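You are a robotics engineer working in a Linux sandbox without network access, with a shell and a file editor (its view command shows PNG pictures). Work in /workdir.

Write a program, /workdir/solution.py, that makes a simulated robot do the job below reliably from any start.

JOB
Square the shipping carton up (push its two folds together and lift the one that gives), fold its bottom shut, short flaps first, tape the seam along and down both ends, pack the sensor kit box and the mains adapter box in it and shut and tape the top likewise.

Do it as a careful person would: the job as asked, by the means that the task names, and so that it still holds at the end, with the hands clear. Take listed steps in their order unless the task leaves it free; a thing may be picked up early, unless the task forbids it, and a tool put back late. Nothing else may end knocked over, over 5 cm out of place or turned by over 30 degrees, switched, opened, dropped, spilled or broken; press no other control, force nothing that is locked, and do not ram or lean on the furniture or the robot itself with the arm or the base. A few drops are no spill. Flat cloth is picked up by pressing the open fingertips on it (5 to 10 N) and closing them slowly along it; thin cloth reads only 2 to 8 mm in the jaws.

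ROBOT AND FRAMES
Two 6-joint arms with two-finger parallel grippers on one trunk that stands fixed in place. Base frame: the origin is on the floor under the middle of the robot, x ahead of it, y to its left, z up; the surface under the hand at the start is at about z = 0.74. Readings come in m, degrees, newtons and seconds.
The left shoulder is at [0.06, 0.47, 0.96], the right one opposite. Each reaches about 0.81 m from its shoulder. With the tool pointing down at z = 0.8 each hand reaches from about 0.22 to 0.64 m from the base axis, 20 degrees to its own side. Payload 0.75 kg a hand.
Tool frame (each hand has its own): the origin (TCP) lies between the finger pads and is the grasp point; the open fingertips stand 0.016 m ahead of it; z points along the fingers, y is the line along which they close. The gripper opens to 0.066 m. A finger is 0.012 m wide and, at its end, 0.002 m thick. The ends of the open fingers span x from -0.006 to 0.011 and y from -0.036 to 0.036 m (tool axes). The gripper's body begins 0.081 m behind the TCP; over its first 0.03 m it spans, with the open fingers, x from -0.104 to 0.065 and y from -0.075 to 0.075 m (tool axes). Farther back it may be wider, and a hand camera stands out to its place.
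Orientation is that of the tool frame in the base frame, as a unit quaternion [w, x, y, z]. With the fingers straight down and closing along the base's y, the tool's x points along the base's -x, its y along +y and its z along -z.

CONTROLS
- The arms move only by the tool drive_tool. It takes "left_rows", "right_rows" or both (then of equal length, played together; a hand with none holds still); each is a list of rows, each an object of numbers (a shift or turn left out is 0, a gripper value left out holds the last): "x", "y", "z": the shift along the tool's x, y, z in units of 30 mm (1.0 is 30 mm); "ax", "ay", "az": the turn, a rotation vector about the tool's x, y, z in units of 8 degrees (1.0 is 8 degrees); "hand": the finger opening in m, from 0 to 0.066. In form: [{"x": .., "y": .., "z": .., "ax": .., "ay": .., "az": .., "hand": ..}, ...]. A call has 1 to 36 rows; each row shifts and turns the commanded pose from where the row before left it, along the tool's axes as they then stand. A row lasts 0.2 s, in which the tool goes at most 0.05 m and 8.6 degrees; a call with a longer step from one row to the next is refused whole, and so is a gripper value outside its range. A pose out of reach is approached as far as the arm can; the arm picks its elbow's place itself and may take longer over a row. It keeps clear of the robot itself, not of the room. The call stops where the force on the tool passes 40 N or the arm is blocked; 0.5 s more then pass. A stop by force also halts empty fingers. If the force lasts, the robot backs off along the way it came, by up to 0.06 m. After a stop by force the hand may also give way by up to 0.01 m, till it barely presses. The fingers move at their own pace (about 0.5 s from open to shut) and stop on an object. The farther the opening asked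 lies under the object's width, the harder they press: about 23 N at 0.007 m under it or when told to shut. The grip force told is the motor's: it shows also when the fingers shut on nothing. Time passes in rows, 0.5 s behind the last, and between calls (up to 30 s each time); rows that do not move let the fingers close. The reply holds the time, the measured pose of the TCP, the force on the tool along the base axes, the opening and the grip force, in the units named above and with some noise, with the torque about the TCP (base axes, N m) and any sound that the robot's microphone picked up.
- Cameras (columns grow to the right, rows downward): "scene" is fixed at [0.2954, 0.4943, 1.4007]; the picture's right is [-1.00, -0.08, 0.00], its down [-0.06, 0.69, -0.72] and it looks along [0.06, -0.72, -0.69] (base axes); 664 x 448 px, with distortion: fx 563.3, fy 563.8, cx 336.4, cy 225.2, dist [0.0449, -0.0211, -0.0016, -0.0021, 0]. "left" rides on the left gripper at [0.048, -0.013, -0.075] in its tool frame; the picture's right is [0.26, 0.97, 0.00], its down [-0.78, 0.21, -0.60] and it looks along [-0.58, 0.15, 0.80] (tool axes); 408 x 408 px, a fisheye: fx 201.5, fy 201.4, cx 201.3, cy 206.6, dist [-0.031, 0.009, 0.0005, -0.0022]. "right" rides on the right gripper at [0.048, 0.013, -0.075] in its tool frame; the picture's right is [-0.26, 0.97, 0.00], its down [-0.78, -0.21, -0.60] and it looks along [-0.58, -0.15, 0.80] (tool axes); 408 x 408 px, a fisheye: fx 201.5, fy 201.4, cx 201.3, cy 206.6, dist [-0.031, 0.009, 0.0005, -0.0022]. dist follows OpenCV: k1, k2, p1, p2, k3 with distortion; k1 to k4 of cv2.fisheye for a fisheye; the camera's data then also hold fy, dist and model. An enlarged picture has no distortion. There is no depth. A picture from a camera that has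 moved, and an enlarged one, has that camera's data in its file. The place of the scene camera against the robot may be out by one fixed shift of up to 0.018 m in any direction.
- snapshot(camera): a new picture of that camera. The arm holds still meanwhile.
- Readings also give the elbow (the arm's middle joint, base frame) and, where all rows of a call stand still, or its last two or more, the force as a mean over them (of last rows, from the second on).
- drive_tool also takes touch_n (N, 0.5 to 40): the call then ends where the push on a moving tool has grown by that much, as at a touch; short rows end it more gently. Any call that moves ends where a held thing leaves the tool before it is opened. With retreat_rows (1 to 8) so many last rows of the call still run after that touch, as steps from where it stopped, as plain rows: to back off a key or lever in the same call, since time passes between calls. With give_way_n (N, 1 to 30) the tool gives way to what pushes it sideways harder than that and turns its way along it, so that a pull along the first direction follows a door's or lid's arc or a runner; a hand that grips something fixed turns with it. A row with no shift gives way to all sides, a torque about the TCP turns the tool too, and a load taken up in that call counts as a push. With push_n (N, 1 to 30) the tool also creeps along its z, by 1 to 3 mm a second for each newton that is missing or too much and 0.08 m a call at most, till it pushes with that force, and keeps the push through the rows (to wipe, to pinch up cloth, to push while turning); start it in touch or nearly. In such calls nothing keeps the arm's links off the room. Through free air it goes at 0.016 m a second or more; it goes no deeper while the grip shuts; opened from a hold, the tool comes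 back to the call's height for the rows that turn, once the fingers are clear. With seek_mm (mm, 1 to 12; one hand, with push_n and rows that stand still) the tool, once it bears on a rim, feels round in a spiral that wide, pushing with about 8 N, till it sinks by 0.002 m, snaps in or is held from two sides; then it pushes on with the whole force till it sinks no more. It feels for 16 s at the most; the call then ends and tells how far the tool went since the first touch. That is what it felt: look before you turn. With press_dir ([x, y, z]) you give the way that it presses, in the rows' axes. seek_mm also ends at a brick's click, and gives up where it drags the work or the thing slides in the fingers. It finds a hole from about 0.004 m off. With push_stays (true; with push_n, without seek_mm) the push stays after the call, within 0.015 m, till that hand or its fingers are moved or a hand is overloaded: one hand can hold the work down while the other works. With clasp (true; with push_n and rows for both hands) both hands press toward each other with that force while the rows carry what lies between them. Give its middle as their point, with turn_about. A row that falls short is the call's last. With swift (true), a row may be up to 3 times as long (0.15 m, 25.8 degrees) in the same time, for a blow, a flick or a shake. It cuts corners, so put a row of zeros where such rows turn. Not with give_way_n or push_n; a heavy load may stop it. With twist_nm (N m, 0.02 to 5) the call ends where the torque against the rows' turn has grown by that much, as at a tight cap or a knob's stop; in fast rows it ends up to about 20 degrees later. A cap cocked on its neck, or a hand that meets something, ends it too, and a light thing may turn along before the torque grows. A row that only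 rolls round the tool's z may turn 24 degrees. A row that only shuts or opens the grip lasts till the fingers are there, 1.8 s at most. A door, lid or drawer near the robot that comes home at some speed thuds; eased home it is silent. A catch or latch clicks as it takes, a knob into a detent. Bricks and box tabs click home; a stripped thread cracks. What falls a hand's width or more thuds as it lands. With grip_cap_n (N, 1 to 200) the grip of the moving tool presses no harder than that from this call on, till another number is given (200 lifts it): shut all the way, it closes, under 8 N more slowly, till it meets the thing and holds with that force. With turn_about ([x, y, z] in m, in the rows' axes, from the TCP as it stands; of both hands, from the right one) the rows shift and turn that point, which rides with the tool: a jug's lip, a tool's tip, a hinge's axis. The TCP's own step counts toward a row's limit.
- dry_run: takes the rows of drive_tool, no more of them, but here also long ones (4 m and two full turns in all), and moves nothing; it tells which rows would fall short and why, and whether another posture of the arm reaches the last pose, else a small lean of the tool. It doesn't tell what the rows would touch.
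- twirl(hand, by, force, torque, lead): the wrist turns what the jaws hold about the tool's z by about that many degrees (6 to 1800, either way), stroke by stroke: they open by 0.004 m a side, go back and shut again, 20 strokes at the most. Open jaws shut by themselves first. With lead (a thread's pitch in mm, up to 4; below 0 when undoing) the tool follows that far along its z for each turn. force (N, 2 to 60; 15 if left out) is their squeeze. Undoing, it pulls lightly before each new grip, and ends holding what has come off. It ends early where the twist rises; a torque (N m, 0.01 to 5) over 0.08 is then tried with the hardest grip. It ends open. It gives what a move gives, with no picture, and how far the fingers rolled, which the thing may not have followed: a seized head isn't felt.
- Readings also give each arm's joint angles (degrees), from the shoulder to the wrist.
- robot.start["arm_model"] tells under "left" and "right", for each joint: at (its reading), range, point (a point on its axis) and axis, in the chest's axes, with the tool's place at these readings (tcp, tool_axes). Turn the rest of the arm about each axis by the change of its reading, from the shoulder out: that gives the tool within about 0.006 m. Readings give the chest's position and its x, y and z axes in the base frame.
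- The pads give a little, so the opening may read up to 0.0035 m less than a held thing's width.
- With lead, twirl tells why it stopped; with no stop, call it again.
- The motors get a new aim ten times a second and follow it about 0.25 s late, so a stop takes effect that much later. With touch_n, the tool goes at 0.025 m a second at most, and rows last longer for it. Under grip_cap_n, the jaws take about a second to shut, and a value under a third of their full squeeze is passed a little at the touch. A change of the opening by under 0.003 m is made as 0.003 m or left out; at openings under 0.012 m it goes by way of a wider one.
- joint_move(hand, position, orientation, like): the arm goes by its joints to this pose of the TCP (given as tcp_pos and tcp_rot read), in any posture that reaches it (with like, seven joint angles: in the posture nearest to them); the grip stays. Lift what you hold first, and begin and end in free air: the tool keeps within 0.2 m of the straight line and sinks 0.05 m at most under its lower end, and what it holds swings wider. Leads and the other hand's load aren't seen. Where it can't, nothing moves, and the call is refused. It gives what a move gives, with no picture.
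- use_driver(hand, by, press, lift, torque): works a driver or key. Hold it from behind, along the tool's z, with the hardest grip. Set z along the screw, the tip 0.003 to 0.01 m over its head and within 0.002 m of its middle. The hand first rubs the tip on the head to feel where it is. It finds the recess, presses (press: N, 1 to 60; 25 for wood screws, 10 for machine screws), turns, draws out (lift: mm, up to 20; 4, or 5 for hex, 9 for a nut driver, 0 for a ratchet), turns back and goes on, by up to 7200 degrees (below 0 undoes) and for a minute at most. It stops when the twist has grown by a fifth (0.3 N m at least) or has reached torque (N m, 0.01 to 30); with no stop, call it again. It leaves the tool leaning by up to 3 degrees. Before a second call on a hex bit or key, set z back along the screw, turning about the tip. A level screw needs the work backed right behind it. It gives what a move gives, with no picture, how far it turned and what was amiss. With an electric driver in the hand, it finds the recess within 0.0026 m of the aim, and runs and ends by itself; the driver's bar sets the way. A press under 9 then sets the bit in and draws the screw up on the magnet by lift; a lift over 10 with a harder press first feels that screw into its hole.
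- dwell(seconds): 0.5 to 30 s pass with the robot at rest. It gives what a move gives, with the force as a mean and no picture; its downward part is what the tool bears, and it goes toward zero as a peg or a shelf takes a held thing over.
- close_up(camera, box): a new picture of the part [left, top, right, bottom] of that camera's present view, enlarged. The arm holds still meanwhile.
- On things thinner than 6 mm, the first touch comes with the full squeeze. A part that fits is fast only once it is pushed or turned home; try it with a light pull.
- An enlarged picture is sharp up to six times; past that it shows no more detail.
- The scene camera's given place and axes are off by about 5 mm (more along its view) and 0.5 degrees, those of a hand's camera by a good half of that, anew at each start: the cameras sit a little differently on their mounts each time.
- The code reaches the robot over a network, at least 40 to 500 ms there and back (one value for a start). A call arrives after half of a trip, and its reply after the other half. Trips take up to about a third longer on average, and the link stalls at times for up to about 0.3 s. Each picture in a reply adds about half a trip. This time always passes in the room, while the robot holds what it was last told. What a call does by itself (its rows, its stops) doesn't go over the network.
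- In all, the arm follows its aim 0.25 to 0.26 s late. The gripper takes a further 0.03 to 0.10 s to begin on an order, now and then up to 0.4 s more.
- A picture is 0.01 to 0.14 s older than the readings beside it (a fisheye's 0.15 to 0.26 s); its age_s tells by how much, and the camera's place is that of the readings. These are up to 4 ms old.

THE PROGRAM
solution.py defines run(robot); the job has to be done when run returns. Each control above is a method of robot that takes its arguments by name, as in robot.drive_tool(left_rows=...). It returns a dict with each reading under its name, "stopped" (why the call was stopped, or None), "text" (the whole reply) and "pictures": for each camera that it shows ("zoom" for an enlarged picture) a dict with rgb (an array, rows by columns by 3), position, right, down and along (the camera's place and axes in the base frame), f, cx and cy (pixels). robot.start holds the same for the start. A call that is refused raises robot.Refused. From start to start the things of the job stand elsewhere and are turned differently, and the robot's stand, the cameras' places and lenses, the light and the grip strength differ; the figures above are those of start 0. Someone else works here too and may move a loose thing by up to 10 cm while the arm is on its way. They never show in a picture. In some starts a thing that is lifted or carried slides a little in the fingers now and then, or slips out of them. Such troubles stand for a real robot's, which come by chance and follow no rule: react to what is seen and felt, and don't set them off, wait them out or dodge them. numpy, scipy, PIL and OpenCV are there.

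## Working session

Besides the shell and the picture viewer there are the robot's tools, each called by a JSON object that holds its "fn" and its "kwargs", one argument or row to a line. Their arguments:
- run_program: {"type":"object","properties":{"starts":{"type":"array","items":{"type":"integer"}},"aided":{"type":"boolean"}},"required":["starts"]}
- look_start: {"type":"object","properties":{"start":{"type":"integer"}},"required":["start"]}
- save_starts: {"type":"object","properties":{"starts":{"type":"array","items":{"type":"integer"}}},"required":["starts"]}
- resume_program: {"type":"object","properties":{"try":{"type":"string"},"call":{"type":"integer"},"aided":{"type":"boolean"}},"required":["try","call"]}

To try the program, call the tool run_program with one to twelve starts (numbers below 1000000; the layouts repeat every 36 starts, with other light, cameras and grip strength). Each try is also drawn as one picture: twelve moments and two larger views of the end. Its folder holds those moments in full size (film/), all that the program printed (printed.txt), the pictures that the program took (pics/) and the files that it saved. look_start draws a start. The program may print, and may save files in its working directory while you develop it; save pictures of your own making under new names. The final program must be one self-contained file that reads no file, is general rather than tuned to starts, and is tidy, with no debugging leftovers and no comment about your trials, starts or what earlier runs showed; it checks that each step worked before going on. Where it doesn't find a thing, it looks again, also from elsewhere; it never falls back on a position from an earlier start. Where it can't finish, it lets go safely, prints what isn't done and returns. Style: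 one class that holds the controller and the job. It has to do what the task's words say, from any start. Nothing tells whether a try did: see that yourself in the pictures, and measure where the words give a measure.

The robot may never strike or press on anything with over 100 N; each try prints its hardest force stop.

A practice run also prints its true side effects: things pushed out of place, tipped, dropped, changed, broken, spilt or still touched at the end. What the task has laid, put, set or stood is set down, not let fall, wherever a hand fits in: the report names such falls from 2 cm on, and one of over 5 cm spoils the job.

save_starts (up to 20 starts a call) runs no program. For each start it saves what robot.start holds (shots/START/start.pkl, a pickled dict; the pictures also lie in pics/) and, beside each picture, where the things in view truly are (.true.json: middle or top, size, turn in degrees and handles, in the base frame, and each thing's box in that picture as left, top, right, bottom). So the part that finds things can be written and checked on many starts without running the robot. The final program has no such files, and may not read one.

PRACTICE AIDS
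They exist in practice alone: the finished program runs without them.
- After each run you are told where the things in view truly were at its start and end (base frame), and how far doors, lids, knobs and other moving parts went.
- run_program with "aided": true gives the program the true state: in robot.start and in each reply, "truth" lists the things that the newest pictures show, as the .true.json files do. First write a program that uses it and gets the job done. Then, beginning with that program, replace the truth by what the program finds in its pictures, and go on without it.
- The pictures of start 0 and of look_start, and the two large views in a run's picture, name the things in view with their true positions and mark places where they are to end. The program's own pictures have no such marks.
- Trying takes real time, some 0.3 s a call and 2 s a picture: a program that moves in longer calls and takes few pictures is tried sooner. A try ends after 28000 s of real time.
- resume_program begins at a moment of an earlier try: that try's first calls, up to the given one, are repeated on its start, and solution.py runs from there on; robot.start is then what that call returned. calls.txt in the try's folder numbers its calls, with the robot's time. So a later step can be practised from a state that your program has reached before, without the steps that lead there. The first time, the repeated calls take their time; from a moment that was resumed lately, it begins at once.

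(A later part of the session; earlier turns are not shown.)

```bash
cd /workdir && cat src/d_sight.py src/b_see.py
```

```text
class Sight(Arms):
    def __init__(self, robot):
        super().__init__(robot)
        self.mount = {h: np.zeros(3) for h in HANDS}
        one_arm = np.diag([0.6, 0.5, 0.6, 2.7, 1.2, 2.8]) ** 2
        self.doubt = block_diag(one_arm, one_arm)
        self.things = {}
        self.lie = "face up"
        self.solids["unknown"] = block((0.55, 0, TABLE), (0.7, 1.6, 0.26))

    # ---- looking

    def look(self, hand):
        picture = self.call("snapshot", camera=hand)["pictures"][hand]
        q, (p, R) = self.reading(hand)
        y = self.opening(hand) / 2
        mate = HANDS[hand == "left"]
        fingers = [(0.002, s * (y + out), z, r) for s in (-1, 1)
                   for out, z, r in ((0.001, 0.011, 0.008), (0.004, 0, 0.011), (0.008, -0.013, 0.015),
                                     (0.013, -0.028, 0.02), (0.022, -0.04, 0.026), (0.02, -0.06, 0.026))]
        view = {key: picture[key] for key in ("f", "fy", "cx", "cy", "dist")}
        view.update(hand=hand, reading=(q, (p, R)), colour=cv2.GaussianBlur(picture["rgb"].astype("f4"), (0, 0), 0.7) + 12,
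                    camera=((picture["position"] - p) @ R, np.array([picture[k] for k in ("right", "down", "along")]) @ R),
                    fingers=np.array(fingers), mate=self.spheres(mate, self.joints(mate)))
        return self.placed(view)

    def placed(self, view):
        """A view with its camera and the robot's outline where the calibration now puts them."""
        hand, (q, pose) = view["hand"], view["reading"]
        p, R = self.corrected(hand, q, pose)
        axes, shifts = self.levers(hand, q + self.offset[hand], TIP * Z)
        slopes = np.zeros((6, 2, 6))
        slopes[:, HANDS.index(hand)] = np.hstack([axes, np.radians(shifts)]).T
        centres, radii = view["mate"]
        return dict(view, position=p + R @ (view["camera"][0] + self.mount[hand]), axes=view["camera"][1] @ R.T,
                    tips=p + TIP * R[:, 2], slopes=slopes.reshape(6, 12),
                    robot=(np.vstack([p + view["fingers"][:, :3] @ R.T, centres]), np.r_[view["fingers"][:, 3], radii + 0.008]))

    def watch(self, hand, point, attitudes, distance):
        """Look at a point from the first of the (yaw, pitch, roll) attitudes that can be had."""
        tools = [aim(*attitude) for attitude in attitudes]
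        options = [(hand, [tips_at(point - R[:, 2] * distance, R)], 0.9 ** k) for k, R in enumerate(tools)]
        self.approach(self.choose(options, width=0.066), grip=0.066, exactly=False)
        return self.look(hand)

    def overview(self, hand, pitches=(92, 66)):
        """Look over a hand's half of the table."""
        y = 0.14 if hand == "left" else -0.3
        spots = [(vec(0.34 + (92 - pitch) * 0.0015, y, 1.05), pitch) for pitch in pitches]
        return [self.watch(hand, spot, [(0, pitch), (0, pitch - 8), (0, pitch + 8)], 0) for spot, pitch in spots]

    def fit(self, views, shape, guess, scatter, reaches=(20, 8, 4)):
        """Fit a shape's values and corrections of the joint offsets, whose common covariance is `scatter`."""
        n = len(guess)
        slopes = block_diag(np.eye(n), np.vstack([view["slopes"] for view in views]))
        noise = np.r_[np.zeros(n), np.tile([0.25] * 3 + [0.001] * 3, len(views))]
        prior, spread = np.r_[guess, np.zeros(6 * len(views))], slopes @ scatter @ slopes.T + np.diag(noise ** 2)
        values, left, quality = align(views, shape, prior, spread, reaches)
        gain = np.linalg.solve(spread, slopes @ scatter).T
        return np.r_[guess, np.zeros(12)] + gain @ (values - prior), scatter - gain @ (spread - left) @ gain.T, quality

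    def locate(self, views, shape, guess, spread):
        """A shape's values near a guess, and the share of its outline that shows there."""
        values, _, quality = self.fit(views, shape, guess, block_diag(np.diag(spread) ** 2, self.doubt))
        return values[:-12], quality

    def shape_of(self, name, floor, lie):
        if name == GUN:
            axes, height = LIES[lie]
            return lambda v: gun_shape(vec(v[0], v[1], TABLE + height), turn(2, v[2]) @ axes)
        if name == PACK:
            return pack_shape
        return box_shape(name, floor, carton_shape(self.stance)(self.carton_state()[1])[0] if self.stance == "upright" else ())

    def search(self, name, views, floor=TABLE):
        """Where on the table or the deck a thing shows in some views; None if it doesn't."""
        best, merit = None, 0
        for guess, score in candidates(views, name, floor):
            for end, lie in product((0,) if name in BOXES else (0, 180), LIES if name == GUN else [self.lie]):
                values, quality = self.locate(views, self.shape_of(name, floor, lie), guess + (0, 0, end), (0.012, 0.012, 5))
                if 'LOUD' in globals(): print('   search', name, lie, values, round(score, 2), round(quality, 2))
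                on_deck = gap_to(self.solids["deck"], vec(*values[:2], DECK - 0.01)) < 0
                least = 0.3 if name == PACK else 0.48
                if on_deck == (floor == DECK) and score > 0.12 and quality > least and score * quality ** 2 > merit:
                    best, merit, self.lie = values, score * quality ** 2, lie
        return best

    def note_place(self, name, values, floor=TABLE):
        """Keep a thing's place (x, y, yaw) and keep clear of it."""
        x, y, yaw = values
        height = {GUN: LIES[self.lie][1], PACK: 0.007}.get(name, 0.02)
        centre, R = vec(x, y, floor + height), turn(2, yaw)
        self.things[name] = centre, wrap(yaw)
        if name == GUN:
            R = R @ LIES[self.lie][0]
            self.solids[GUN] = block(centre + R @ (0.157, 0.018, 0), (0.172, 0.127, 0.058), R)
            self.solids["handle"] = block(centre, (0.14, 0.03, 0.04), R)
        else:
            self.solids[name] = block(centre, (0.36, 0.25, 0.014) if name == PACK else BOXES[name], R)

    def find(self, name, views=()):
        """Find a thing in the views at hand, or else in new ones from elsewhere."""
        for pitches in (None, (92, 66), (80, 55)):
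            if pitches:
                views = self.overview("left", pitches) + self.overview("right", pitches)
            for floor in (TABLE, DECK) if name in BOXES else (TABLE,):
                if views and (values := self.search(name, views, floor)) is not None:
                    return self.note_place(name, values, floor)
        raise Trouble(f"can't find the {name}")

    def recheck(self, name, views):
        """Look for a thing where it was, or else all over the table; tell by how much its place has changed."""
        before, yaw = self.things[name]
        floor = DECK if before[2] > DECK else TABLE
        values, quality = self.locate(views, self.shape_of(name, floor, self.lie), (*before[:2], yaw), (0.008, 0.008, 4))
        if 'DRAW' in globals(): print('   recheck', name, values, round(quality, 2))
        if quality > (0.38 if name == PACK else 0.55):
            self.note_place(name, values, floor)
        else:
            self.find(name, views)
        centre, now = self.things[name]
        return np.linalg.norm(centre - before) + 0.001 * abs(wrap(now - yaw))

    # ---- getting ready

    def calibrate(self, views):
        """Find the joints' offsets from how the flat carton shows in one view after another."""
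        scatter = None
        for view in views:
            view, quality = self.placed(view), 0
            if scatter is not None:
                values, narrowed, quality = self.fit([view], pack_shape, place, scatter, (30, 14, 7, 4))
            if quality < 0.38 and (guess := self.search(PACK, [view])) is not None:
                fresh = block_diag(np.diag([0.04, 0.04, 8]) ** 2, self.doubt)
                values, narrowed, quality = self.fit([view], pack_shape, guess, fresh)
            if 'LOUD' in globals(): print('   calib', view['hand'], round(quality, 2), values if quality else '')
            if quality >= 0.38:
                place, scatter, self.doubt = values[:3], narrowed, narrowed[3:, 3:]
                self.note_place(PACK, place)
                for hand, change in zip(HANDS, values[3:].reshape(2, 6)):
                    self.offset[hand] = self.offset[hand] + change
                    self.target[hand] = self.target[hand] + change

    def map_table(self, views):
        """Find the table's near edge and what else stands on the table."""
        matches, sights = zip(*(chart(view, "table", TABLE) for view in views))
        free = np.any([cv2.medianBlur(match.astype(np.float32), 5) > 0.38 for match in matches], 0)
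        seen = np.any(sights, 0)
        share = free.sum(1) / np.maximum(seen.sum(1), 20)
        self.edge = GRID[np.argmax(share > 0.5), 0, 0]
        other = seen & ~free & (GRID[..., 0] > self.edge + 0.02)
        for name in (KIT, ADAPTER, GUN, "handle"):
            other &= gap_to(self.solids[name], GRID + Z * (TABLE + 0.02)) > (0.012 if name in BOXES else 0.03)
        tall = cv2.morphologyEx(other.astype(np.uint8), cv2.MORPH_OPEN, np.ones((9, 9), np.uint8)) > 0
        fronts = np.where(tall, GRID[..., 0], 1.0).min(0)
        first = 0
        for j in range(1, len(fronts) + 1):
            if j == len(fronts) or np.ptp(fronts[first:j + 1]) > 0.02:
                x, (y0, y1) = fronts[first:j].min(), GRID[0, [first, j - 1], 1]
                if x < self.edge + 0.5:
                    self.solids[f"clutter {j}"] = block((x + 0.2, (y0 + y1) / 2, TABLE), (0.43, y1 - y0 + 0.03, 0.26))
                first = j
        self.solids["back"] = block((self.edge + 0.65, 0, TABLE), (0.3, 1.6, 0.62))
        del self.solids["unknown"]

    def survey(self):
        views = {}
        for hand in HANDS if self.tips("right")[1] < -0.15 else HANDS[::-1]:
            self.mount[hand] = np.zeros(3)
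            views[hand] = self.overview(hand)
            view = dict(views[hand][-1], robot=(np.zeros((0, 3)), np.zeros(0)))
            p, R = self.pose(hand)
            error = align([view], finger_shape(p, R), np.zeros(6), np.diag([0.25] * 3 + [0.003] * 3) ** 2, (14, 6, 3))[0]
            self.mount[hand] = error[3:] @ R - 0.002 * Z
        views = [self.placed(view) for view in views["right"] + views["left"]]
        self.find(PACK, views)
        for hand, attitudes in (("right", [(80, 70, 0), (60, 52, 90)]), ("left", [(-45, 68, 0), (-90, 55, 0), (-90, 52, 90)])):
            for yaw, pitch, roll in attitudes:
                others = [(yaw * share, pitch - lower, roll) for lower in (0, 10, 20) for share in (1, 0.7, 0.45)]
                with suppress(Trouble):
                    views.append(self.watch(hand, self.things[PACK][0], others, 0.24))
            self.stand_by(hand)
        self.calibrate(views)
        views = [self.placed(view) for view in views]
        for name in (GUN, KIT, ADAPTER):
            self.find(name, views[:4])
        self.map_table(views)

    def stand_by(self, *hands):
        for hand in hands:
            self.approach(self.choose([(hand, [tips_at(vec(0.3, 0.36 * SIDE[hand], 1.06), aim(0, 80))], 1)]), exactly=False)
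# ---- seeing: a view is a hand camera's picture; a shape is a thing's faces and the dark lines on it

def pixels(view, points):
    """Where points show in a fisheye view."""
    c = (points - view["position"]) @ view["axes"].T
    r = np.hypot(c[..., 0], c[..., 1]) + 1e-9
    a = np.arctan2(r, c[..., 2])
    scale = a * np.polyval([*view["dist"][::-1], 1], a * a) / r
    return np.stack([view["cx"] + view["f"] * c[..., 0] * scale, view["cy"] + view["fy"] * c[..., 1] * scale], -1)


def sample(view, uv):
    """The colours at an array of picture places."""
    flat = uv.reshape(-1, uv.shape[-2], 2).astype(np.float32)
    colours = cv2.remap(view["colour"], flat, None, cv2.INTER_LINEAR, borderMode=cv2.BORDER_REPLICATE)
    return colours.reshape(*uv.shape[:-1], 3)


def in_sight(view, points):
    """Which points lie within the view and behind no part of the robot."""
    ray = points - view["position"]
    far = np.linalg.norm(ray, axis=-1, keepdims=True)
    ray = ray / far
    seen = ray @ view["axes"][2] > np.cos(np.radians(55))
    centres, radii = view["robot"]
    offsets = centres - view["position"]
    along = ray @ offsets.T
    hidden = (np.sum(offsets ** 2, 1) - along ** 2 < radii ** 2) & (along > 0) & (along < far)
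    return seen & ~hidden.any(-1)


def behind(faces, eye, points):
    """Which points a face hides; a face is a parallelogram, given by its corners."""
    corner, a, b = faces[:, 0], faces[:, 1] - faces[:, 0], faces[:, 3] - faces[:, 0]
    ray = points - eye
    matrix = np.stack(np.broadcast_arrays(a, b, -ray[:, None]), -1) + 1e-9 * np.eye(3)
    u, v, t = np.moveaxis(np.linalg.solve(matrix, np.broadcast_to(eye - corner, matrix.shape[:-1])[..., None])[..., 0], -1, 0)
    ahead = (1 - t) * np.linalg.norm(ray, axis=1)[:, None]
    return ((abs(u - 0.5) < 0.51) & (abs(v - 0.5) < 0.51) & (t > 0) & (ahead > 0.004)).any(1)


def plate(corner, a, b):
    return [corner, corner + a, corner + a + b, corner + b]


def sides(outline):
    return [(outline[i - 1], outline[i]) for i in range(len(outline))]


def cuboid(centre, size, R):
    """A cuboid's top and side faces, and its edges."""
    low = plate(centre - R @ size / 2, R[:, 0] * size[0], R[:, 1] * size[1])
    up = R[:, 2] * size[2]
    top = [p + up for p in low]
    return [top] + [plate(p, q - p, up) for p, q in sides(low)], sides(top) + sides(low) + list(zip(low, top))


def edge_marks(view, ends, dark, reach):
    """For short stretches of outline: their normals, and the offsets and strengths of the best edges beside them."""
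    tangent = ends[:, 1] - ends[:, 0]
    normal = tangent[:, ::-1] * (-1, 1) / np.linalg.norm(tangent, axis=1)[:, None]
    line = ends[:, None, 0] + tangent[:, None] * np.linspace(0.05, 0.95, 9)[:, None]
    offsets = np.arange(-reach - 3, reach + 3.1, 0.5)
    profile = sample(view, line[:, :, None] + normal[:, None, None] * offsets[:, None]).mean(1)
    profile /= profile.mean(1, keepdims=True)
    step = profile[:, 8:-4] - profile[:, 4:-8]
    light = profile.mean(-1)
    ridge = np.maximum(np.minimum(light[:, 12:], light[:, :-12]) - light[:, 6:-6], 0)
    strength = np.where(dark[:, None], ridge, np.sqrt(step.mean(-1) ** 2 + 4 * step.var(-1)))
    before, middle, after = strength[:, :-2], strength[:, 1:-1], strength[:, 2:]
    peaks = np.where((middle > before) & (middle >= after), middle, 0)
    place = offsets[7:-7] + 0.25 * np.clip((after - before) / (2 * middle - before - after + 1e-9), -1, 1)
    best = np.argsort(-peaks, axis=1)[:, :6]
    height = np.take_along_axis(peaks, best, 1) ** 2
    return normal, np.take_along_axis(place, best, 1), height / (height + 0.04 ** 2)


def outline(views, shape, values):
    """A shape's faces, edges and which of those are dark lines, for each view.

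    The last values are six for each view: by how much its hand is turned about the tips (degrees) and shifted."""
    faces, edges, lines = shape(values[:-6 * len(views)])
    dark = np.arange(len(edges) + len(lines)) >= len(edges)
    return [[view["tips"] + (np.array(part) - view["tips"] - error[3:]) @ rotation(np.radians(error[:3]))
             for part in (faces, edges + lines)] + [dark]
            for view, error in zip(views, values[-6 * len(views):].reshape(-1, 6))]


def edge_terms(view, faces, edges, dark, nudged, reach):
    """The edges found beside the visible outline, and how far each of the nudged outlines moves towards them."""
    parts = np.clip(np.linalg.norm(np.diff(pixels(view, edges), axis=1), axis=-1)[:, 0] / 12, 1, 25).astype(int)
    which = np.repeat(np.arange(len(edges)), parts)
    shares = np.concatenate([(np.arange(n)[:, None] + (0, 1, 0.5)) / n for n in parts])[..., None]
    spots = edges[which, :1] * (1 - shares) + edges[which, 1:] * shares
    uv = pixels(view, spots)
    keep = in_sight(view, spots).all(1) & ~behind(faces, view["position"], spots[:, 2])
    keep &= np.linalg.norm(uv[:, 1] - uv[:, 0], axis=1) > 3
    if not keep.any():
        return np.zeros((0, len(nudged))), np.zeros((0, 6)), np.zeros((0, 6))
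    which, shares, uv = which[keep], shares[keep, 2], uv[keep]
    normal, place, weight = edge_marks(view, uv, dark[which], reach)
    moved = pixels(view, nudged[:, which, 0] * (1 - shares) + nudged[:, which, 1] * shares) - uv[:, 2]
    if 'DRAW' in globals(): view['drawn'] = uv, normal
    return np.sum(moved * normal, -1).T, place, weight


def align(views, shape, prior, scatter, reaches=(20, 8, 4)):
    """Fit a shape to the edges in some views, from prior values and their covariance.

    Gives the fitted values, their covariance and the share of the outline that was found."""
    count = len(prior)
    root = np.linalg.cholesky(scatter + 1e-14 * np.eye(count))
    x, random = np.zeros(count), np.random.default_rng(0)
    for reach in reaches:
        nudged = [outline(views, shape, prior + root @ (x + nudge)) for nudge in 0.01 * np.eye(count)]
        terms = [edge_terms(view, *lines, np.array([other[i][1] for other in nudged]), reach)
                 for i, (view, lines) in enumerate(zip(views, outline(views, shape, prior + root @ x)))]
        J, place, weight = map(np.concatenate, zip(*terms))
        if len(J) < 8:
            return prior, scatter, 0.0
        J = J / 0.01
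        tries = random.normal(size=(60, count))
        tries *= (np.linspace(0, 1, 60) * np.minimum(1.5, reach / np.abs(tries @ J.T).max(1)))[:, None]
        for blur in np.geomspace(reach / 5, 0.9, 10):
            match = weight * np.exp(-0.5 * ((place - (tries @ J.T)[..., None]) / blur) ** 2)
            trust = match / (match.sum(-1, keepdims=True) + 0.15) / (3 * blur ** 2)
            firmness = (J.T * trust.sum(-1)[:, None]) @ J + np.eye(count)
            tries = np.linalg.solve(firmness, ((trust * place).sum(-1) @ J - x)[..., None])[..., 0]
        found = match.max(-1)
        best = np.argmax(np.log(found + 0.15).sum(1) / 3 - 0.5 * np.sum((x + tries) ** 2, 1))
        x = x + tries[best]
    if 'DRAW' in globals(): DRAW(views, [len(t[0]) for t in terms], J @ tries[best], found[best])
    return prior + root @ x, root @ np.linalg.inv(firmness[best]) @ root.T, found[best].mean()


def finger_shape(p, R):
    corners = np.array([(0.0137, 0.0443, -0.008), (0.0091, 0.0331, 0.016), (-0.0002, 0.0323, 0.016),
                        (-0.0129, 0.0357, -0.02)])
    edges = [edge for s in (-1, 1) for edge in sides(p + (corners * (1, s, 1)) @ R.T)[1:]]
    return lambda v: ([plate(p + R[:, 2], X, Y)], edges, [])


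def box_shape(name, floor, screens):
    def shape(v):
        faces, edges = cuboid(vec(v[0], v[1], floor + BOXES[name][2] / 2), BOXES[name], turn(2, v[2]))
        return [*faces, *screens], edges, []
    return shape


def gun_shape(p, G):
    """The tape gun: its handle, the rims of its roll and its roller, and the dark core of the roll."""
    def ring(centre, radius, count):
        return p + (centre + radius * turn(2, np.linspace(0, 360, count, endpoint=False))[:, :, 0]) @ G.T
    faces, edges = cuboid(p, vec(0.129, 0.0212, 0.028), G)
    lines, waist, half = [], ring(ROLL, 0.052, 12), 0.026 * G[:, 2]
    faces += [plate(a - half, b - a, 2 * half) for a, b in sides(waist)] + [waist[k::3] for k in range(3)]
    for side in (Z, -Z):
        edges += sides(ring(ROLL + 0.026 * side, 0.054, 30)) + sides(ring(ROLLER + 0.027 * side, 0.0125, 8))
        lines += sides(ring(ROLL + 0.026 * side, 0.0368, 24))
    return faces, edges, lines


def pack_shape(v):
    """The flat carton: its outline, the slots between the upper layer's flaps, and their creases."""
    def at(along, across):
        height = TABLE + np.interp(along, (-0.18, -0.03), (0.007, 0.0135))
        return vec(v[0], v[1], height) + turn(2, v[2]) @ vec(along, across, 0)
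    edges = [(at(-0.1808, -0.1237), at(-0.1808, 0.1237)), (at(0.1804, -0.127), at(0.1804, 0.127))]
    lines = []
    for s in (-1, 1):
        edges += [(at(-0.1808, s * 0.1237), at(-0.0295, s * 0.1237)), (at(-0.0295, s * 0.127), at(0.1804, s * 0.127))]
        lines += [(at(-0.0295, s * 0.053), at(-0.0295, s * 0.12)), (at(-0.0295, s * 0.0513), at(0.1804, s * 0.0513)),
                  (at(-0.0295, s * 0.047), at(-0.1808, s * 0.047))]
    return [plate(vec(0, 0, TABLE), X, Y)], edges, lines


def carton_frame(stance, x, y, yaw, shear=0.0):
    """The carton's middle and its axes, which are skew by `shear` degrees while it is not square."""
    skew = np.column_stack([X, heading(90 - shear), Z])
    if stance == "lying":
        return vec(x, y, TABLE + SKIN + WIDE * skew[1, 1]), turn(2, yaw) @ turn(0, -90) @ skew
    return vec(x, y, MIDDLE_HEIGHT[stance]), turn(2, yaw) @ skew


def shut_shape(stance):
    def shape(v):
        height = MIDDLE_HEIGHT[stance] + HIGH_HINGE + SKIN - TABLE
        return *cuboid(vec(v[0], v[1], TABLE + height / 2), vec(2 * (LONG + SKIN), 2 * (WIDE + SKIN), height), turn(2, v[2])), []
    return shape


def carton_shape(stance):
    """The opened carton, from its x, y, yaw and shear and the angles of its upper flaps."""
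    def shape(v):
        centre, C = carton_frame(stance, *v[:4])
        faces, edges = [], []
        for (name, out), angle in zip(FLAPS.items(), v[4:]):
            hinge, (along, away, off) = flap_frame(name, angle)[0], flap_frame(name, angle)[1].T
            half = abs(along @ (LONG, WIDE, 0))
            depth = 2 * hinge[2] + (SKIN if stance == "upright" else FLAP)
            wall = plate(hinge + out * SKIN - along * (half + SKIN), 2 * along * (half + SKIN), -Z * depth)
            flap = plate(hinge + off * SKIN / 2 - along * (half - 0.003), 2 * along * (half - 0.003), away * FLAP)
            faces += [wall, flap]
            edges += sides(wall)[2:] + sides(flap)
        return centre + np.array(faces) @ C.T, list(centre + np.array(edges) @ C.T), []
    return shape


# Colours as log brightness, log red/green and log green/blue against the table's wood: their middle and their spread.
COLOURS = {PACK: ((-0.05, 0.06, 0.08), (0.25, 0.05, 0.06)), KIT: ((0.3, -0.11, -0.23), (0.22, 0.08, 0.08)),
           ADAPTER: ((-0.13, -0.65, -0.26), (0.3, 0.25, 0.12)), GUN: ((-0.45, 0.82, -0.14), (0.35, 0.25, 0.15)),
           "table": ((-0.12, 0.02, 0.03), (0.36, 0.09, 0.11))}
CELL = 0.005
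GRID = np.stack(np.meshgrid(np.arange(0.05, 0.9, CELL), np.arange(-0.8, 0.65, CELL), [0.0], indexing="ij"), -1)[:, :, 0]


def tints(view, points):
    return np.log(sample(view, pixels(view, points))) @ np.array([[1 / 3, 1, 0], [1 / 3, -1, 1], [1 / 3, 0, -1]])


def chart(view, name, height):
    """A view laid onto a level plane: how much each cell has a thing's colour, and which cells show."""
    points = GRID + Z * height
    tint, seen = tints(view, points), in_sight(view, points)
    wood = tint[seen & (abs(tint[..., 1] - 0.15) < 0.15) & (abs(tint[..., 2] - 0.28) < 0.2)]
    if len(wood) < 200:
        return np.zeros(seen.shape), np.zeros_like(seen)
    wood = wood[wood[:, 0] > np.percentile(wood[:, 0], 40)]
    middle, spread = COLOURS[name]
    tint = np.minimum(tint - np.median(wood, 0), (0.3, np.inf, np.inf))
    return np.exp(-0.5 * np.sum(((tint - middle) / spread) ** 2, -1)) * seen, seen


def footprint(name, points, margin=0.0):
    """Which points, in a thing's own frame, lie on its coloured top (the gun's handle) or within a margin of it."""
    half = BOXES[name][:2] / 2 if name in BOXES else vec(0.18, 0.125) if name == PACK else vec(0.065, 0.012)
    return np.all(abs(points[..., :2]) < half + margin, -1)


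def candidates(views, name, floor, count=3):
    """The places (x, y, yaw) where a thing's colour and outline stand out most from what it lies on, and by how much."""
    match, seen = np.sum([chart(view, name, floor + (0.01 if name == PACK else 0.037)) for view in views], 0)
    bare = np.max([chart(view, "table", TABLE)[0] > 0.25 for view in views], 0) | (floor == DECK)
    layers = np.dstack([match / np.maximum(seen, 1), bare & (seen > 0), seen > 0]).astype(np.float32)
    span = np.arange(-50, 51) * CELL
    patch = np.stack(np.meshgrid(span, span, [0.0], indexing="ij"), -1)[:, :, 0]
    yaws, scores = np.arange(0, 180, 6), []
    for yaw in yaws:
        core, inside, around = (footprint(name, patch @ turn(2, yaw), margin) for margin in (-0.03, 0, 0.025))
        sums = np.array([cv2.filter2D(layers, -1, (mask / mask.sum()).astype(np.float32), borderType=cv2.BORDER_CONSTANT)
                         for mask in (inside & ~core, around & ~inside)])
        on, beside = sums / np.maximum(sums[..., 2:], 0.05)
        shown = np.clip(sums[..., 2].min(0), 0, 1)
        scores.append((on[..., 0] - beside[..., 0]) * np.minimum(beside[..., 1] / 0.7, 1) * np.sqrt(shown))
    scores, found = np.array(scores), []
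    for _ in range(count):
        k, i, j = np.unravel_index(scores.argmax(), scores.shape)
        found.append((vec(*GRID[i, j, :2], yaws[k]), scores[k, i, j]))
        scores[:, np.linalg.norm(GRID - GRID[i, j], axis=-1) < 0.04] = -1
    return found
```

```bash
cd /workdir && cat dev/all.py dev/harness.py dev/aid.py dev/offline.py dev/layouts.py tmp/ed.py tmp/t1.py tmp/k6.py tmp/mont.py build.py
```

```text
import builtins
def print(*a,**k):
    with open('log.txt','a') as f: builtins.print(*a,file=f,**k)
for f in ('src/a_geom','src/b_see','src/c_arm','src/d_sight','src/e_job','src/f_tape','dev/harness','dev/aid'): exec(compile(open(f'/workdir/{f}.py').read(),f'/workdir/{f}.py','exec'))
import traceback
NAMES='survey parkA parkK popped stood shut1 taped1 flipped A K shut2 taped2'.split()
class D(Aid,DevMixin,Tape):
    def do(d,first=None,upto=None):
        "first = first step to run"
        S=list(zip(NAMES,d.steps()))
        try:
            for n,(what,f) in S[NAMES.index(first) if first else 0:NAMES.index(upto)+1 if upto else None]:
                if not d.succeeds(what,f): print('GAVE UP',n); break
                d.mark(n)
            else:
                if not upto: d.stand_by(*HANDS); print('ALL DONE')
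        except Exception: print(''.join(traceback.format_exc().splitlines(True)[-9:]))
        d.save()
# dev-only helpers, exec'd after the src files
import pickle,glob,os,sys,time
np.set_printoptions(precision=4,suppress=True,linewidth=220)
OUT=[]
def DRAW(views,counts,D,M):
  k=0; OUT.clear()
  for view,n in zip(views,counts):
    im=cv2.resize(np.clip(view['colour'][:,:,::-1]-12,0,255).astype('u1'),None,fx=2,fy=2,interpolation=cv2.INTER_CUBIC)
    if n:
      for (a,b,_),nn,dd,mm in zip(*view['drawn'],D[k:k+n],M[k:k+n]):
        a,b=(a*0.75+b*0.25+nn*dd+0.25)*2,(b*0.75+a*0.25+nn*dd+0.25)*2
        cv2.line(im,tuple((a*16).astype(int)),tuple((b*16).astype(int)),(0,255,0) if mm>0.3 else (255,0,255),1,cv2.LINE_AA,4)
    OUT.append(im); k+=n
TN={GUN:'red tape gun'}
def packtruth(T):
    b=T['shipping carton back wall']['centre']; l=T['shipping carton left wall']['centre']
    y=bearing(vec(*b)-l); c=vec(*b)-heading(y)*0.075
    return vec(c[0],c[1],y)
class DevMixin:
    _n=0
    def dev_init(s,src=None):
        s._truth={}; s._marks={}; s._views=[]; s._note(s.robot.start); s._t0=time.time()
        if src:
            now=s.robot.start; best=(9e9,)
            for f in glob.glob(f'/workdir/runs/{src}*/marks.pkl'):
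                try: M=pickle.load(open(f,'rb'))
                except Exception: continue
                for t,m in M.items():
                    if abs(t-now['time_s'])<15:
                        d=pickle.loads(m['d']); e=sum(np.abs(d['target'][h]-d['offset'][h]-s.reading(h)[0]).sum() for h in HANDS)+2*abs(t-now['time_s'])
                        if e<best[0]: best=e,f,t,M
            e,f,t,M=best
            print('restored',f.split('/')[3],M[t]['_name'],t,now['time_s'],round(e,1)); s.__dict__.update(pickle.loads(M[t]['d'])); s._marks={k:v for k,v in M.items() if k<=t}
            pickle.dump(s._marks,open('marks.pkl','wb'))
    def _note(s,r):
        for t in r.get('truth',[]) or []: s._truth[t['name']]=dict(t,_n=s._n)
    def call(s,name,**k):
        s._n+=1
        r=super().call(name,**k); s._note(r)
        ex=[l for l in r['text'].split('\n') if l and not l.startswith(('time_s','left_','right_','chest','left joints allow','right joints allow','stops so far')) and name not in ('close_up','snapshot','dry_run','joint_move')]
        if ex and not (all(l.startswith('heard: rip') and 'snap' not in l for l in ex)): print(f'  !![{s._n}]',' / '.join(ex)[:200])
        return r
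    def look(s,hand):
        v=super().look(hand); v['n']=s._n
        s._views.append(dict(v,colour=np.clip(v['colour']-12+0.5,0,255).astype('u1'),truth=dict(s._truth),stance=getattr(s,'stance',None)))
        return v
    def save(s): pickle.dump(s._views,open('views.pkl','wb'))
    def mark(s,name):
        d={k:v for k,v in s.__dict__.items() if k not in('robot','state','_marks','_views','_t0','verbose') and not callable(v)}; d['_w']={h:s.opening(h) for h in HANDS}
        s._marks[s.state['time_s']]={'_name':name,'d':pickle.dumps(d)}
        pickle.dump(s._marks,open('marks.pkl','wb')); s.save(); print(f'== MARK {name} call {s._n} t={s.state["time_s"]} real={time.time()-s._t0:.0f}')
    def show(s,tag='',hs=HANDS):
        for h in ([hs] if isinstance(hs,str) else hs):
            p,R=s.pose(h); pc,Rc=s.goal(h)
            print(f"[{s._n}] {tag} {h[0]} tip={s.tips(h).round(3)} dp={((p-pc)*1000).round()} F={np.round(s.state[h+'_force'])} w={s.opening(h)} q={s.joints(h).round()}")
    def T(s,k): return s._truth['shipping carton '+k] if 'shipping carton '+k in s._truth else s._truth[k]
    def tbox(s):
        W={k:s._truth.get(f'shipping carton {k} wall') for k in('left','right','back')}
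        if not (W['left'] and W['right']): return np.zeros(3),0
        a,b=vec(*W['left']['centre']),vec(*W['right']['centre'])
        return (a+b)/2,bearing(a-b)
    def fl(s,tag='',snap=True):
        if 'truth' not in s.state and not s._truth: return
        if snap: s.call('snapshot',camera='scene')
        g=lambda k:s._truth.get('shipping carton '+k,{}).get('now',-99)
        c,y=s.tbox()
        part='top' if getattr(s,'stance','')=='upright' else 'bottom'
        print(f"[{s._n}] {tag} wall {g('left wall'):.0f}",*[f"{k[0]}{g(f'{k} {part} flap'):.0f}" for k in('left','right','front','back')],f"c={c.round(3)} yaw={y:.0f} tilt={s._truth.get('shipping carton',{}).get('tilt')}",end='')
    def true_place(s,name):
        if name==PACK: return packtruth(s._truth)
        t=s._truth[TN.get(name,name)]; return vec(*(t['handles'][0] if name==GUN else t['centre'])[:2],t['yaw'])
    def err(s,name):
        try:
            c,y=s.things[name]; t=s.true_place(name); return f"{name[:6]} err {((c[:2]-t[:2])*1000).round()} {wrap(y-t[2],180 if name in BOXES else 360):.1f}"
        except KeyError: return name+' ?'
    def zoom(s,P,half=70,cam='scene'):
        sys.path.insert(0,'/workdir/dev'); import lib
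        if cam!='scene' or not hasattr(s,'_scene'):
            c=s.call('snapshot',camera=cam)['pictures'][cam]
            if cam=='scene': s._scene=c
        else: c=s._scene
        H,W=c['rgb'].shape[:2]; u=lib.project(c,np.array(P))[0]; hx=half*W/H
        u=np.clip(u,[hx,half],[W-1-hx,H-1-half])
        return s.call('close_up',camera=cam,box=[int(b) for b in (u[0]-hx,u[1]-half,u[0]+hx,u[1]+half)])['pictures']['zoom']
class Aid:
    verbose=()
    use_truth=True
    def note(s,tag):
        if tag.startswith('pick '): print('  ',s.err(tag[5:])); return
        if tag=='trouble': print('   at call',s._n,s.state['time_s'],[l.split(', in ')[1].split()[0] for l in traceback.format_exc().split('\n') if ', in ' in l][1:]); return
        if tag=='pack': print('  ',s.err(PACK),s.things[PACK][0][:2],round(s.things[PACK][1])); return
        if not any(tag.startswith(v) for v in s.verbose): return
        if tag.startswith('gun'): s.call('snapshot',camera='scene'); g=s.T('red tape gun'); print(tag,g['centre'],g['handles'],g['yaw'],g['tilt'],s.state['right_force']); return
        if tag.startswith('roll'): return s.true_roller(tag)
        if tag.startswith('steer'): print('        ',tag,' '.join(f'{x:.0f}' for x in s._hand[0]),round(s._hand[1],2)); return
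        s.fl(tag); print('      ',*[f"{h[0]} dp={((s.pose(h)[0]-s.goal(h)[0])*1000).round()} F={np.round(s.state[h+'_force'])} w={s.opening(h)}" for h in HANDS])
        if tag.startswith('lower'): b=s._truth[tag[6:]]; print('    box',((vec(*b['centre'])-s.carton[0])@s.carton[1]*1000).round(),b['tilt'])
    def true_carton(s,stance=None,T=None,near=None):
        T=T or s._truth; stance=stance or s.stance; near=s.place[2] if near is None else near
        g=lambda k,f='centre':np.array(T['shipping carton '+k][f])
        t=g('left wall')-g('right wall'); c=(g('left wall')+g('right wall'))/2; yaw=bearing(t)
        swap=abs(wrap(yaw-near))>90; yaw=near+wrap(yaw-near,180)
        part='top' if stance=='upright' else 'bottom'
        a={k:float(T.get(f'shipping carton {k} {part} flap',{}).get('now',np.nan)) for k in('left','right','front','back')}
        front=(g('back wall')-c)@heading(yaw+90)<0 if stance!='lying' else True
        b=g('back wall')-c; sh=np.degrees(np.arcsin(np.clip(b@heading(yaw)/WIDE,-1,1)))*(-1 if front else 1)
        return vec(c[0],c[1],yaw,sh,a['right' if swap else 'left'],a['left' if swap else 'right'],a['front' if front else 'back'],a['back' if front else 'front'])
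    def seen(s,values,quality,guess):
        q=np.round(quality if len(quality)<4 else [len(quality),max(quality)],2)
        try: t=s.true_carton()
        except KeyError: print(f'[{s._n}] {s.stance[:3]}',values.round(3)[:2],values[2:].round().astype(int),q); return
        k=vec(1000,1000,1,1,1,1,1,1); I=lambda v:' '.join(f'{x:.0f}' for x in v)
        print(f'[{s._n}] {s.stance[:3]} true {I(t*k)} | guess {I(((guess-t)*k)[:3])} | fit {I((values-t)*k)}',q)
        s._views[-1]['carton']=(s.stance,guess,t)
    def true_gun(s):
        from scipy.optimize import least_squares
        s.call('snapshot',camera='scene'); g=s.T('red tape gun'); H=vec(*g['handles'][0]); p,R=s.pose('right'); G0=R@s.gun_in_hand[1]
        def res(v):
            G=rotation(v)@G0
            return np.r_[(G@(0.0933,0.0172,0)-(vec(*g['centre'])-H))/0.0005,(np.degrees(np.arccos(G[2,2]))-g['tilt'])/0.4,wrap(bearing(G[:,0])-g['yaw'])*np.hypot(*G[:2,0])/0.4,v/0.1]
        return H,rotation(least_squares(res,np.zeros(3)).x)@G0,G0
    def true_roller(s,tag=''):
        H,G,G0=s.true_gun(); p,R=s.pose('right')
        r=H+G@ROLLER; nom=p+R@s.working_point['right']; c,y=s.tbox(); C=turn(2,s.place[2]+wrap(y-s.place[2],180))
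        I=lambda v:' '.join(f'{x:.0f}' for x in v)
        print(f'[{s._n}]',tag[5:],'| true',I((r-c)@C*1000),'axle t,z',I(np.degrees(G[:,2]@C)[[0,2]]),'| read',I((nom-s.carton[0])@s.carton[1]*1000),'axle',I(np.degrees(G0[:,2]@s.carton[1])[[0,2]]),'| piv',I(np.degrees(rotvec(G0.T@G))),'F',I(vec(*s.state['right_force'])@C),'car',I((c-s.carton[0])@C*1000),round(wrap(y-s.place[2],180)),s.heard[getattr(s,'_h',0):]); s._h=len(s.heard)
# dry check of solution.py with a perfectly tracking stand-in: offline.py RUN MARK  |  offline.py start N
import sys,glob,pickle,os,numpy as np
from scipy.spatial.transform import Rotation
os.makedirs('/tmp/off',exist_ok=True); os.chdir('/tmp/off')
G={'__name__':'sol'}; exec(open('/workdir/solution.py').read(),G)
Arms=G.get('Arms') or G['Packer']; HANDS=G['HANDS']
S0=pickle.load(open('/workdir/shots/0/start.pkl','rb'))
class Fake:
    Refused=RuntimeError
    def __init__(s):
        s.start=S0; s.a=Arms.__new__(Arms); s.a.offset={h:np.zeros(6) for h in HANDS}; s.a.shoulder={h:np.array([0.06,0.47*G['SIDE'][h],0.96]) for h in HANDS}
        if sys.argv[1]=='start':
            sys.path.insert(0,'/workdir/dev'); import layouts
            st=pickle.load(open(f'/workdir/shots/{sys.argv[2]}/start.pkl','rb')); s.t=0; s.truth=list(layouts.things(int(sys.argv[2])).values())
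            s.q={h:np.array(st[h+'_joint angles'])[[0,1,3,4,5,6]] for h in HANDS}; s.cmd={h:s.a.forward(h,s.q[h]) for h in HANDS}; s.w={h:0.066 for h in HANDS}
        else:
            M=pickle.load(open(glob.glob(f'/workdir/runs/{sys.argv[1]}*/marks.pkl')[0],'rb')); s.t=[k for k in M if M[k]['_name']==sys.argv[2]][-1]
            d=pickle.loads(M[s.t]['d']); s.q={h:d['target'][h]-d['offset'][h] for h in HANDS}; s.cmd=dict(d['command']); s.truth=list(d['_truth'].values()); s.w=d.get('_w',{h:0.0 for h in HANDS})
        s.start=s.reply()
    def reply(s):
        r={'time_s':s.t,'stopped':None,'text':'','truth':s.truth,'pictures':{**S0['pictures'],'zoom':S0['pictures']['scene']}}
        for h in HANDS:
            p,R=s.cmd[h]; x,y,z,w=Rotation.from_matrix(R).as_quat()
            r.update({h+'_tcp_pos':list(p),h+'_tcp_rot':[w,x,y,z],h+'_force':[0,0,0],h+'_wrist_torque':[0,0,0],h+'_grip_width':s.w[h],h+'_gripper_force':0,h+'_joint angles':list(np.insert(s.q[h],2,0))})
        return r
    def drive_tool(s,**k):
        for h in HANDS:
            for row in k.get(h+'_rows',[]):
                p,R=s.cmd[h]; g=lambda *n:np.array([row.get(i,0) for i in n])
                assert np.linalg.norm(g('x','y','z'))*0.03<=0.05 and np.linalg.norm(g('ax','ay','az'))*8<=8.6
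                s.cmd[h]=p+R@g('x','y','z')*0.03,R@Rotation.from_rotvec(np.radians(g('ax','ay','az')*8)).as_matrix(); s.w[h]=row.get('hand',s.w[h])
                o=[q for b in(1,-1) if (q:=s.a.inverse(h,s.cmd[h],b)) is not None]
                if o: s.q[h]=min(o,key=lambda q:np.abs(q-s.q[h]).sum())
        s.t+=0.5+0.2*max(len(k.get(h+'_rows',[])) for h in HANDS); return s.reply()
    def __getattr__(s,n): return lambda **k:s.reply()
G['OFFLINE']=True
if 'D' in G and len(sys.argv)>3:
    D=G['D']; F=Fake(); d=D(F); d.dev_init(sys.argv[1])
    d.recheck=lambda n,v:0; d.find=lambda n,v=():None; d.see_gun_in_hand=lambda:None; d.locate=lambda v,s,g,sp:(np.array(g,float),1); d.mark=lambda n:print('mark',n,round(F.t))
    d.look=lambda h:None; d.seen=lambda *a:None; d.note=lambda t:None; d.save=lambda:None
    def grip(**k):
        for h,w in k.items():
            near=min((n for n in d.things if n!=G['PACK']),key=lambda n:np.linalg.norm(d.things[n][0]-d.tips(h)))
            F.w[h]=w if w>0.04 else 0.0215 if near==G['GUN'] else G['BOXES'][near][1]
        d.state=F.reply()
    d.grip=grip; d.do(sys.argv[2],sys.argv[3]); sys.exit()
G['run'](Fake())
import json,glob,numpy as np,cv2,sys
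sys.path.insert(0,'/workdir/dev')
def things(s):
    T={}
    for f in sorted(glob.glob(f'/workdir/shots/{s}/pics/*.true.json')):
        d=json.load(open(f)); d=d if isinstance(d,list) else d.get('things',d)
        for t in d: T.setdefault(t['name'],t)
    return T
if __name__=='__main__':
    names={}
    for s in range(36):
        T=things(s)
        for k in T: names.setdefault(k,[]).append(s)
    for k,v in names.items():
        if 'carton' in k and 'leaflet' not in k: continue
        t=things(v[0])[k]; print(k,len(v),{a:b for a,b in t.items() if a in('centre','size','yaw','foot_top_z','top_z','tilt')})
def sub(path, pairs):
    s=open(path).read()
    for a,b in pairs:
        assert s.count(a)==1,(path,a,s.count(a))
        s=s.replace(a,b)
    open(path,'w').write(s)
def swap(path,start,end,new):
    s=open(path).read(); a=s.index(start); b=s.index(end,a) if end else len(s)
    open(path,'w').write(s[:a]+new+s[b:])
A,B,C,S,J,T=['src/'+n+'.py' for n in ('a_geom','b_see','c_arm','d_sight','e_job','f_tape')]
import pickle,glob
exec(open('/workdir/dev/all.py').read())
class F: start=pickle.load(open('/workdir/shots/0/start.pkl','rb'))
def load(run,name):
    d=D(F); M=pickle.load(open(sorted(glob.glob(f'/workdir/runs/{run}*/marks.pkl'),key=len)[0],'rb')); t=[k for k in M if M[k]['_name']==name][-1]; d.__dict__.update(pickle.loads(M[t]['d'])); return d
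print=builtins.print
def why(d,options,ignore,width,bends=(1,-1),top=4):
    out=[]
    for k,(h,way,m) in enumerate(options):
        for bend in bends:
            p=d.follow(h,between(way),bend)
            if p is not None:
                g={n:round(1000*d.clearance(h,p,['mate',*[i for i in ignore if i in('table','load')]]+[x for x in d.solids if x!=n],width).min()) for n in ['-']+list(d.solids) if n not in ignore}
                out.append((min(g.values()),h,k,bend,round(d.spare(h,p),1),{n:v for n,v in g.items() if v<6 and (n=='-' or v<g['-'])}))
    print('  reachable',len(out),'of',len(options))
    for o in sorted(out,key=lambda o:-o[0])[:top]: print('   ',o)
def spy(d):
    old=d.choose
    def choose(options,ignore=(),width=None,bends=(1,-1)):
        r=old(options,ignore,width,bends)
        if r[0] is None: why(d,options,ignore,width,bends)
        return r
    d.choose=choose
def solids(d):
    for k,s in d.solids.items(): print('   ',k,(s[0]-s[1])[:2].round(3),(s[0]+s[1])[:2].round(3))
exec(open('/workdir/tmp/t1.py').read())
import time
for r in ('104_start14','105_start7'):
  d=load(r,'mid'); V=pickle.load(open(f'runs/{r}/views.pkl','rb'))
  for v in [v for v in V if v['hand']=='right'][1:-1:3]:
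    view=dict(v,colour=v['colour'].astype('f4')+12,slopes=np.zeros((6,12)))
    p,R=d.corrected('right',*v['reading']); offset,axes=-GUN_TOOL.T @ GRASP, GUN_TOOL.T
    def held(v):
        spin = axes @ rotation(np.radians(v[3:]))
        return offset + axes @ (v[:3] + GRASP) - spin @ GRASP, spin
    out=[];t=time.time()
    for dr in (0,8,16):
        values,_,q=d.fit([view], lambda v: gun_shape(p + R @ held(v)[0], R @ held(v)[1]),vec(0,0,0,0,dr,0),block_diag(np.diag((0.007, 0.001, 0.006, 1.5, 6, 2))**2,d.doubt),(45,22,10,4)); values=values[:6]
        out.append(f"{(values*(1000,1000,1000,1,1,1)).round().astype(int)} {q:.2f}")
    print(v['n'],*out,round(time.time()-t,1))
import cv2, numpy as np, sys
def mont(files, cols, scale=1.0, out='tmp/m.png', labels=None):
    ims=[]
    for i,f in enumerate(files):
        im=cv2.imread(f) if isinstance(f,str) else f.copy()
        im=cv2.resize(im,None,fx=scale,fy=scale,interpolation=cv2.INTER_AREA if scale<1 else cv2.INTER_CUBIC)
        if labels: cv2.putText(im,str(labels[i]),(5,20),0,0.6,(0,255,255),2)
        ims.append(im)
    h=max(i.shape[0] for i in ims); w=max(i.shape[1] for i in ims)
    rows=(len(ims)+cols-1)//cols
    M=np.zeros((rows*h,cols*w,3),np.uint8)
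    for k,im in enumerate(ims):
        M[k//cols*h:k//cols*h+im.shape[0],k%cols*w:k%cols*w+im.shape[1]]=im
    cv2.imwrite(out,M)
import re,sys,ast
R=lambda n:open(f'/workdir/src/{n}.py').read()
HEAD='''"""Square up, tape, pack and seal a shipping carton with two soft-jointed arms.

The hand cameras first calibrate the joints and find the things; the two boxes wait on the robot's deck while the
carton is opened, shut and taped at its bottom, and turned over. Every step is checked in new pictures, and after a
mishap the robot frees its hands, looks again and repeats the step."""

'''
def clean(s):
    return ''.join(l for l in s.splitlines(True) if not re.search(r"in globals\(\)|self\.(note|seen|mark)\(",l))
inits,bodies=[],[]
for n in ('c_arm','d_sight','e_job','f_tape'):
    s=clean(R(n)).split('\n',1)[1]
    m=re.match(r"    def __init__\(self, robot\):\n((?:        .*\n)+)\n",s)
    if m: inits.append(m.group(1).replace("        super().__init__(robot)\n","")); s=s[m.end():]
    bodies.append(s.strip('\n'))
out=HEAD+clean(R('a_geom')).strip('\n')+'\n\n\n'+clean(R('b_see')).strip('\n')+'\n\n\nclass Packer:\n    """The controller of both arms and their cameras, and the job that it does."""\n\n    def __init__(self, robot):\n'+''.join(inits)+'\n'+'\n\n'.join(bodies)+'\n\n\ndef run(robot):\n    Packer(robot).work()\n'
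tree=ast.parse(out)
names=[f.name for c in tree.body if isinstance(c,ast.ClassDef) for f in c.body if isinstance(f,ast.FunctionDef)]
assert len(names)==len(set(names)),[n for n in names if names.count(n)>1]
for n in names+[f.name for f in tree.body if isinstance(f,ast.FunctionDef)]+re.findall(r'\b[A-Z_]{3,}\b',R('a_geom')):
    if len(re.findall(r'\b'+n+r'\b',out))<2 and n not in('__init__','run'): print('unused',n)
print(len(out.splitlines()),'lines; longest',max(map(len,out.splitlines())))
open(sys.argv[1] if len(sys.argv)>1 else '/workdir/solution.py','w').write(out)
```

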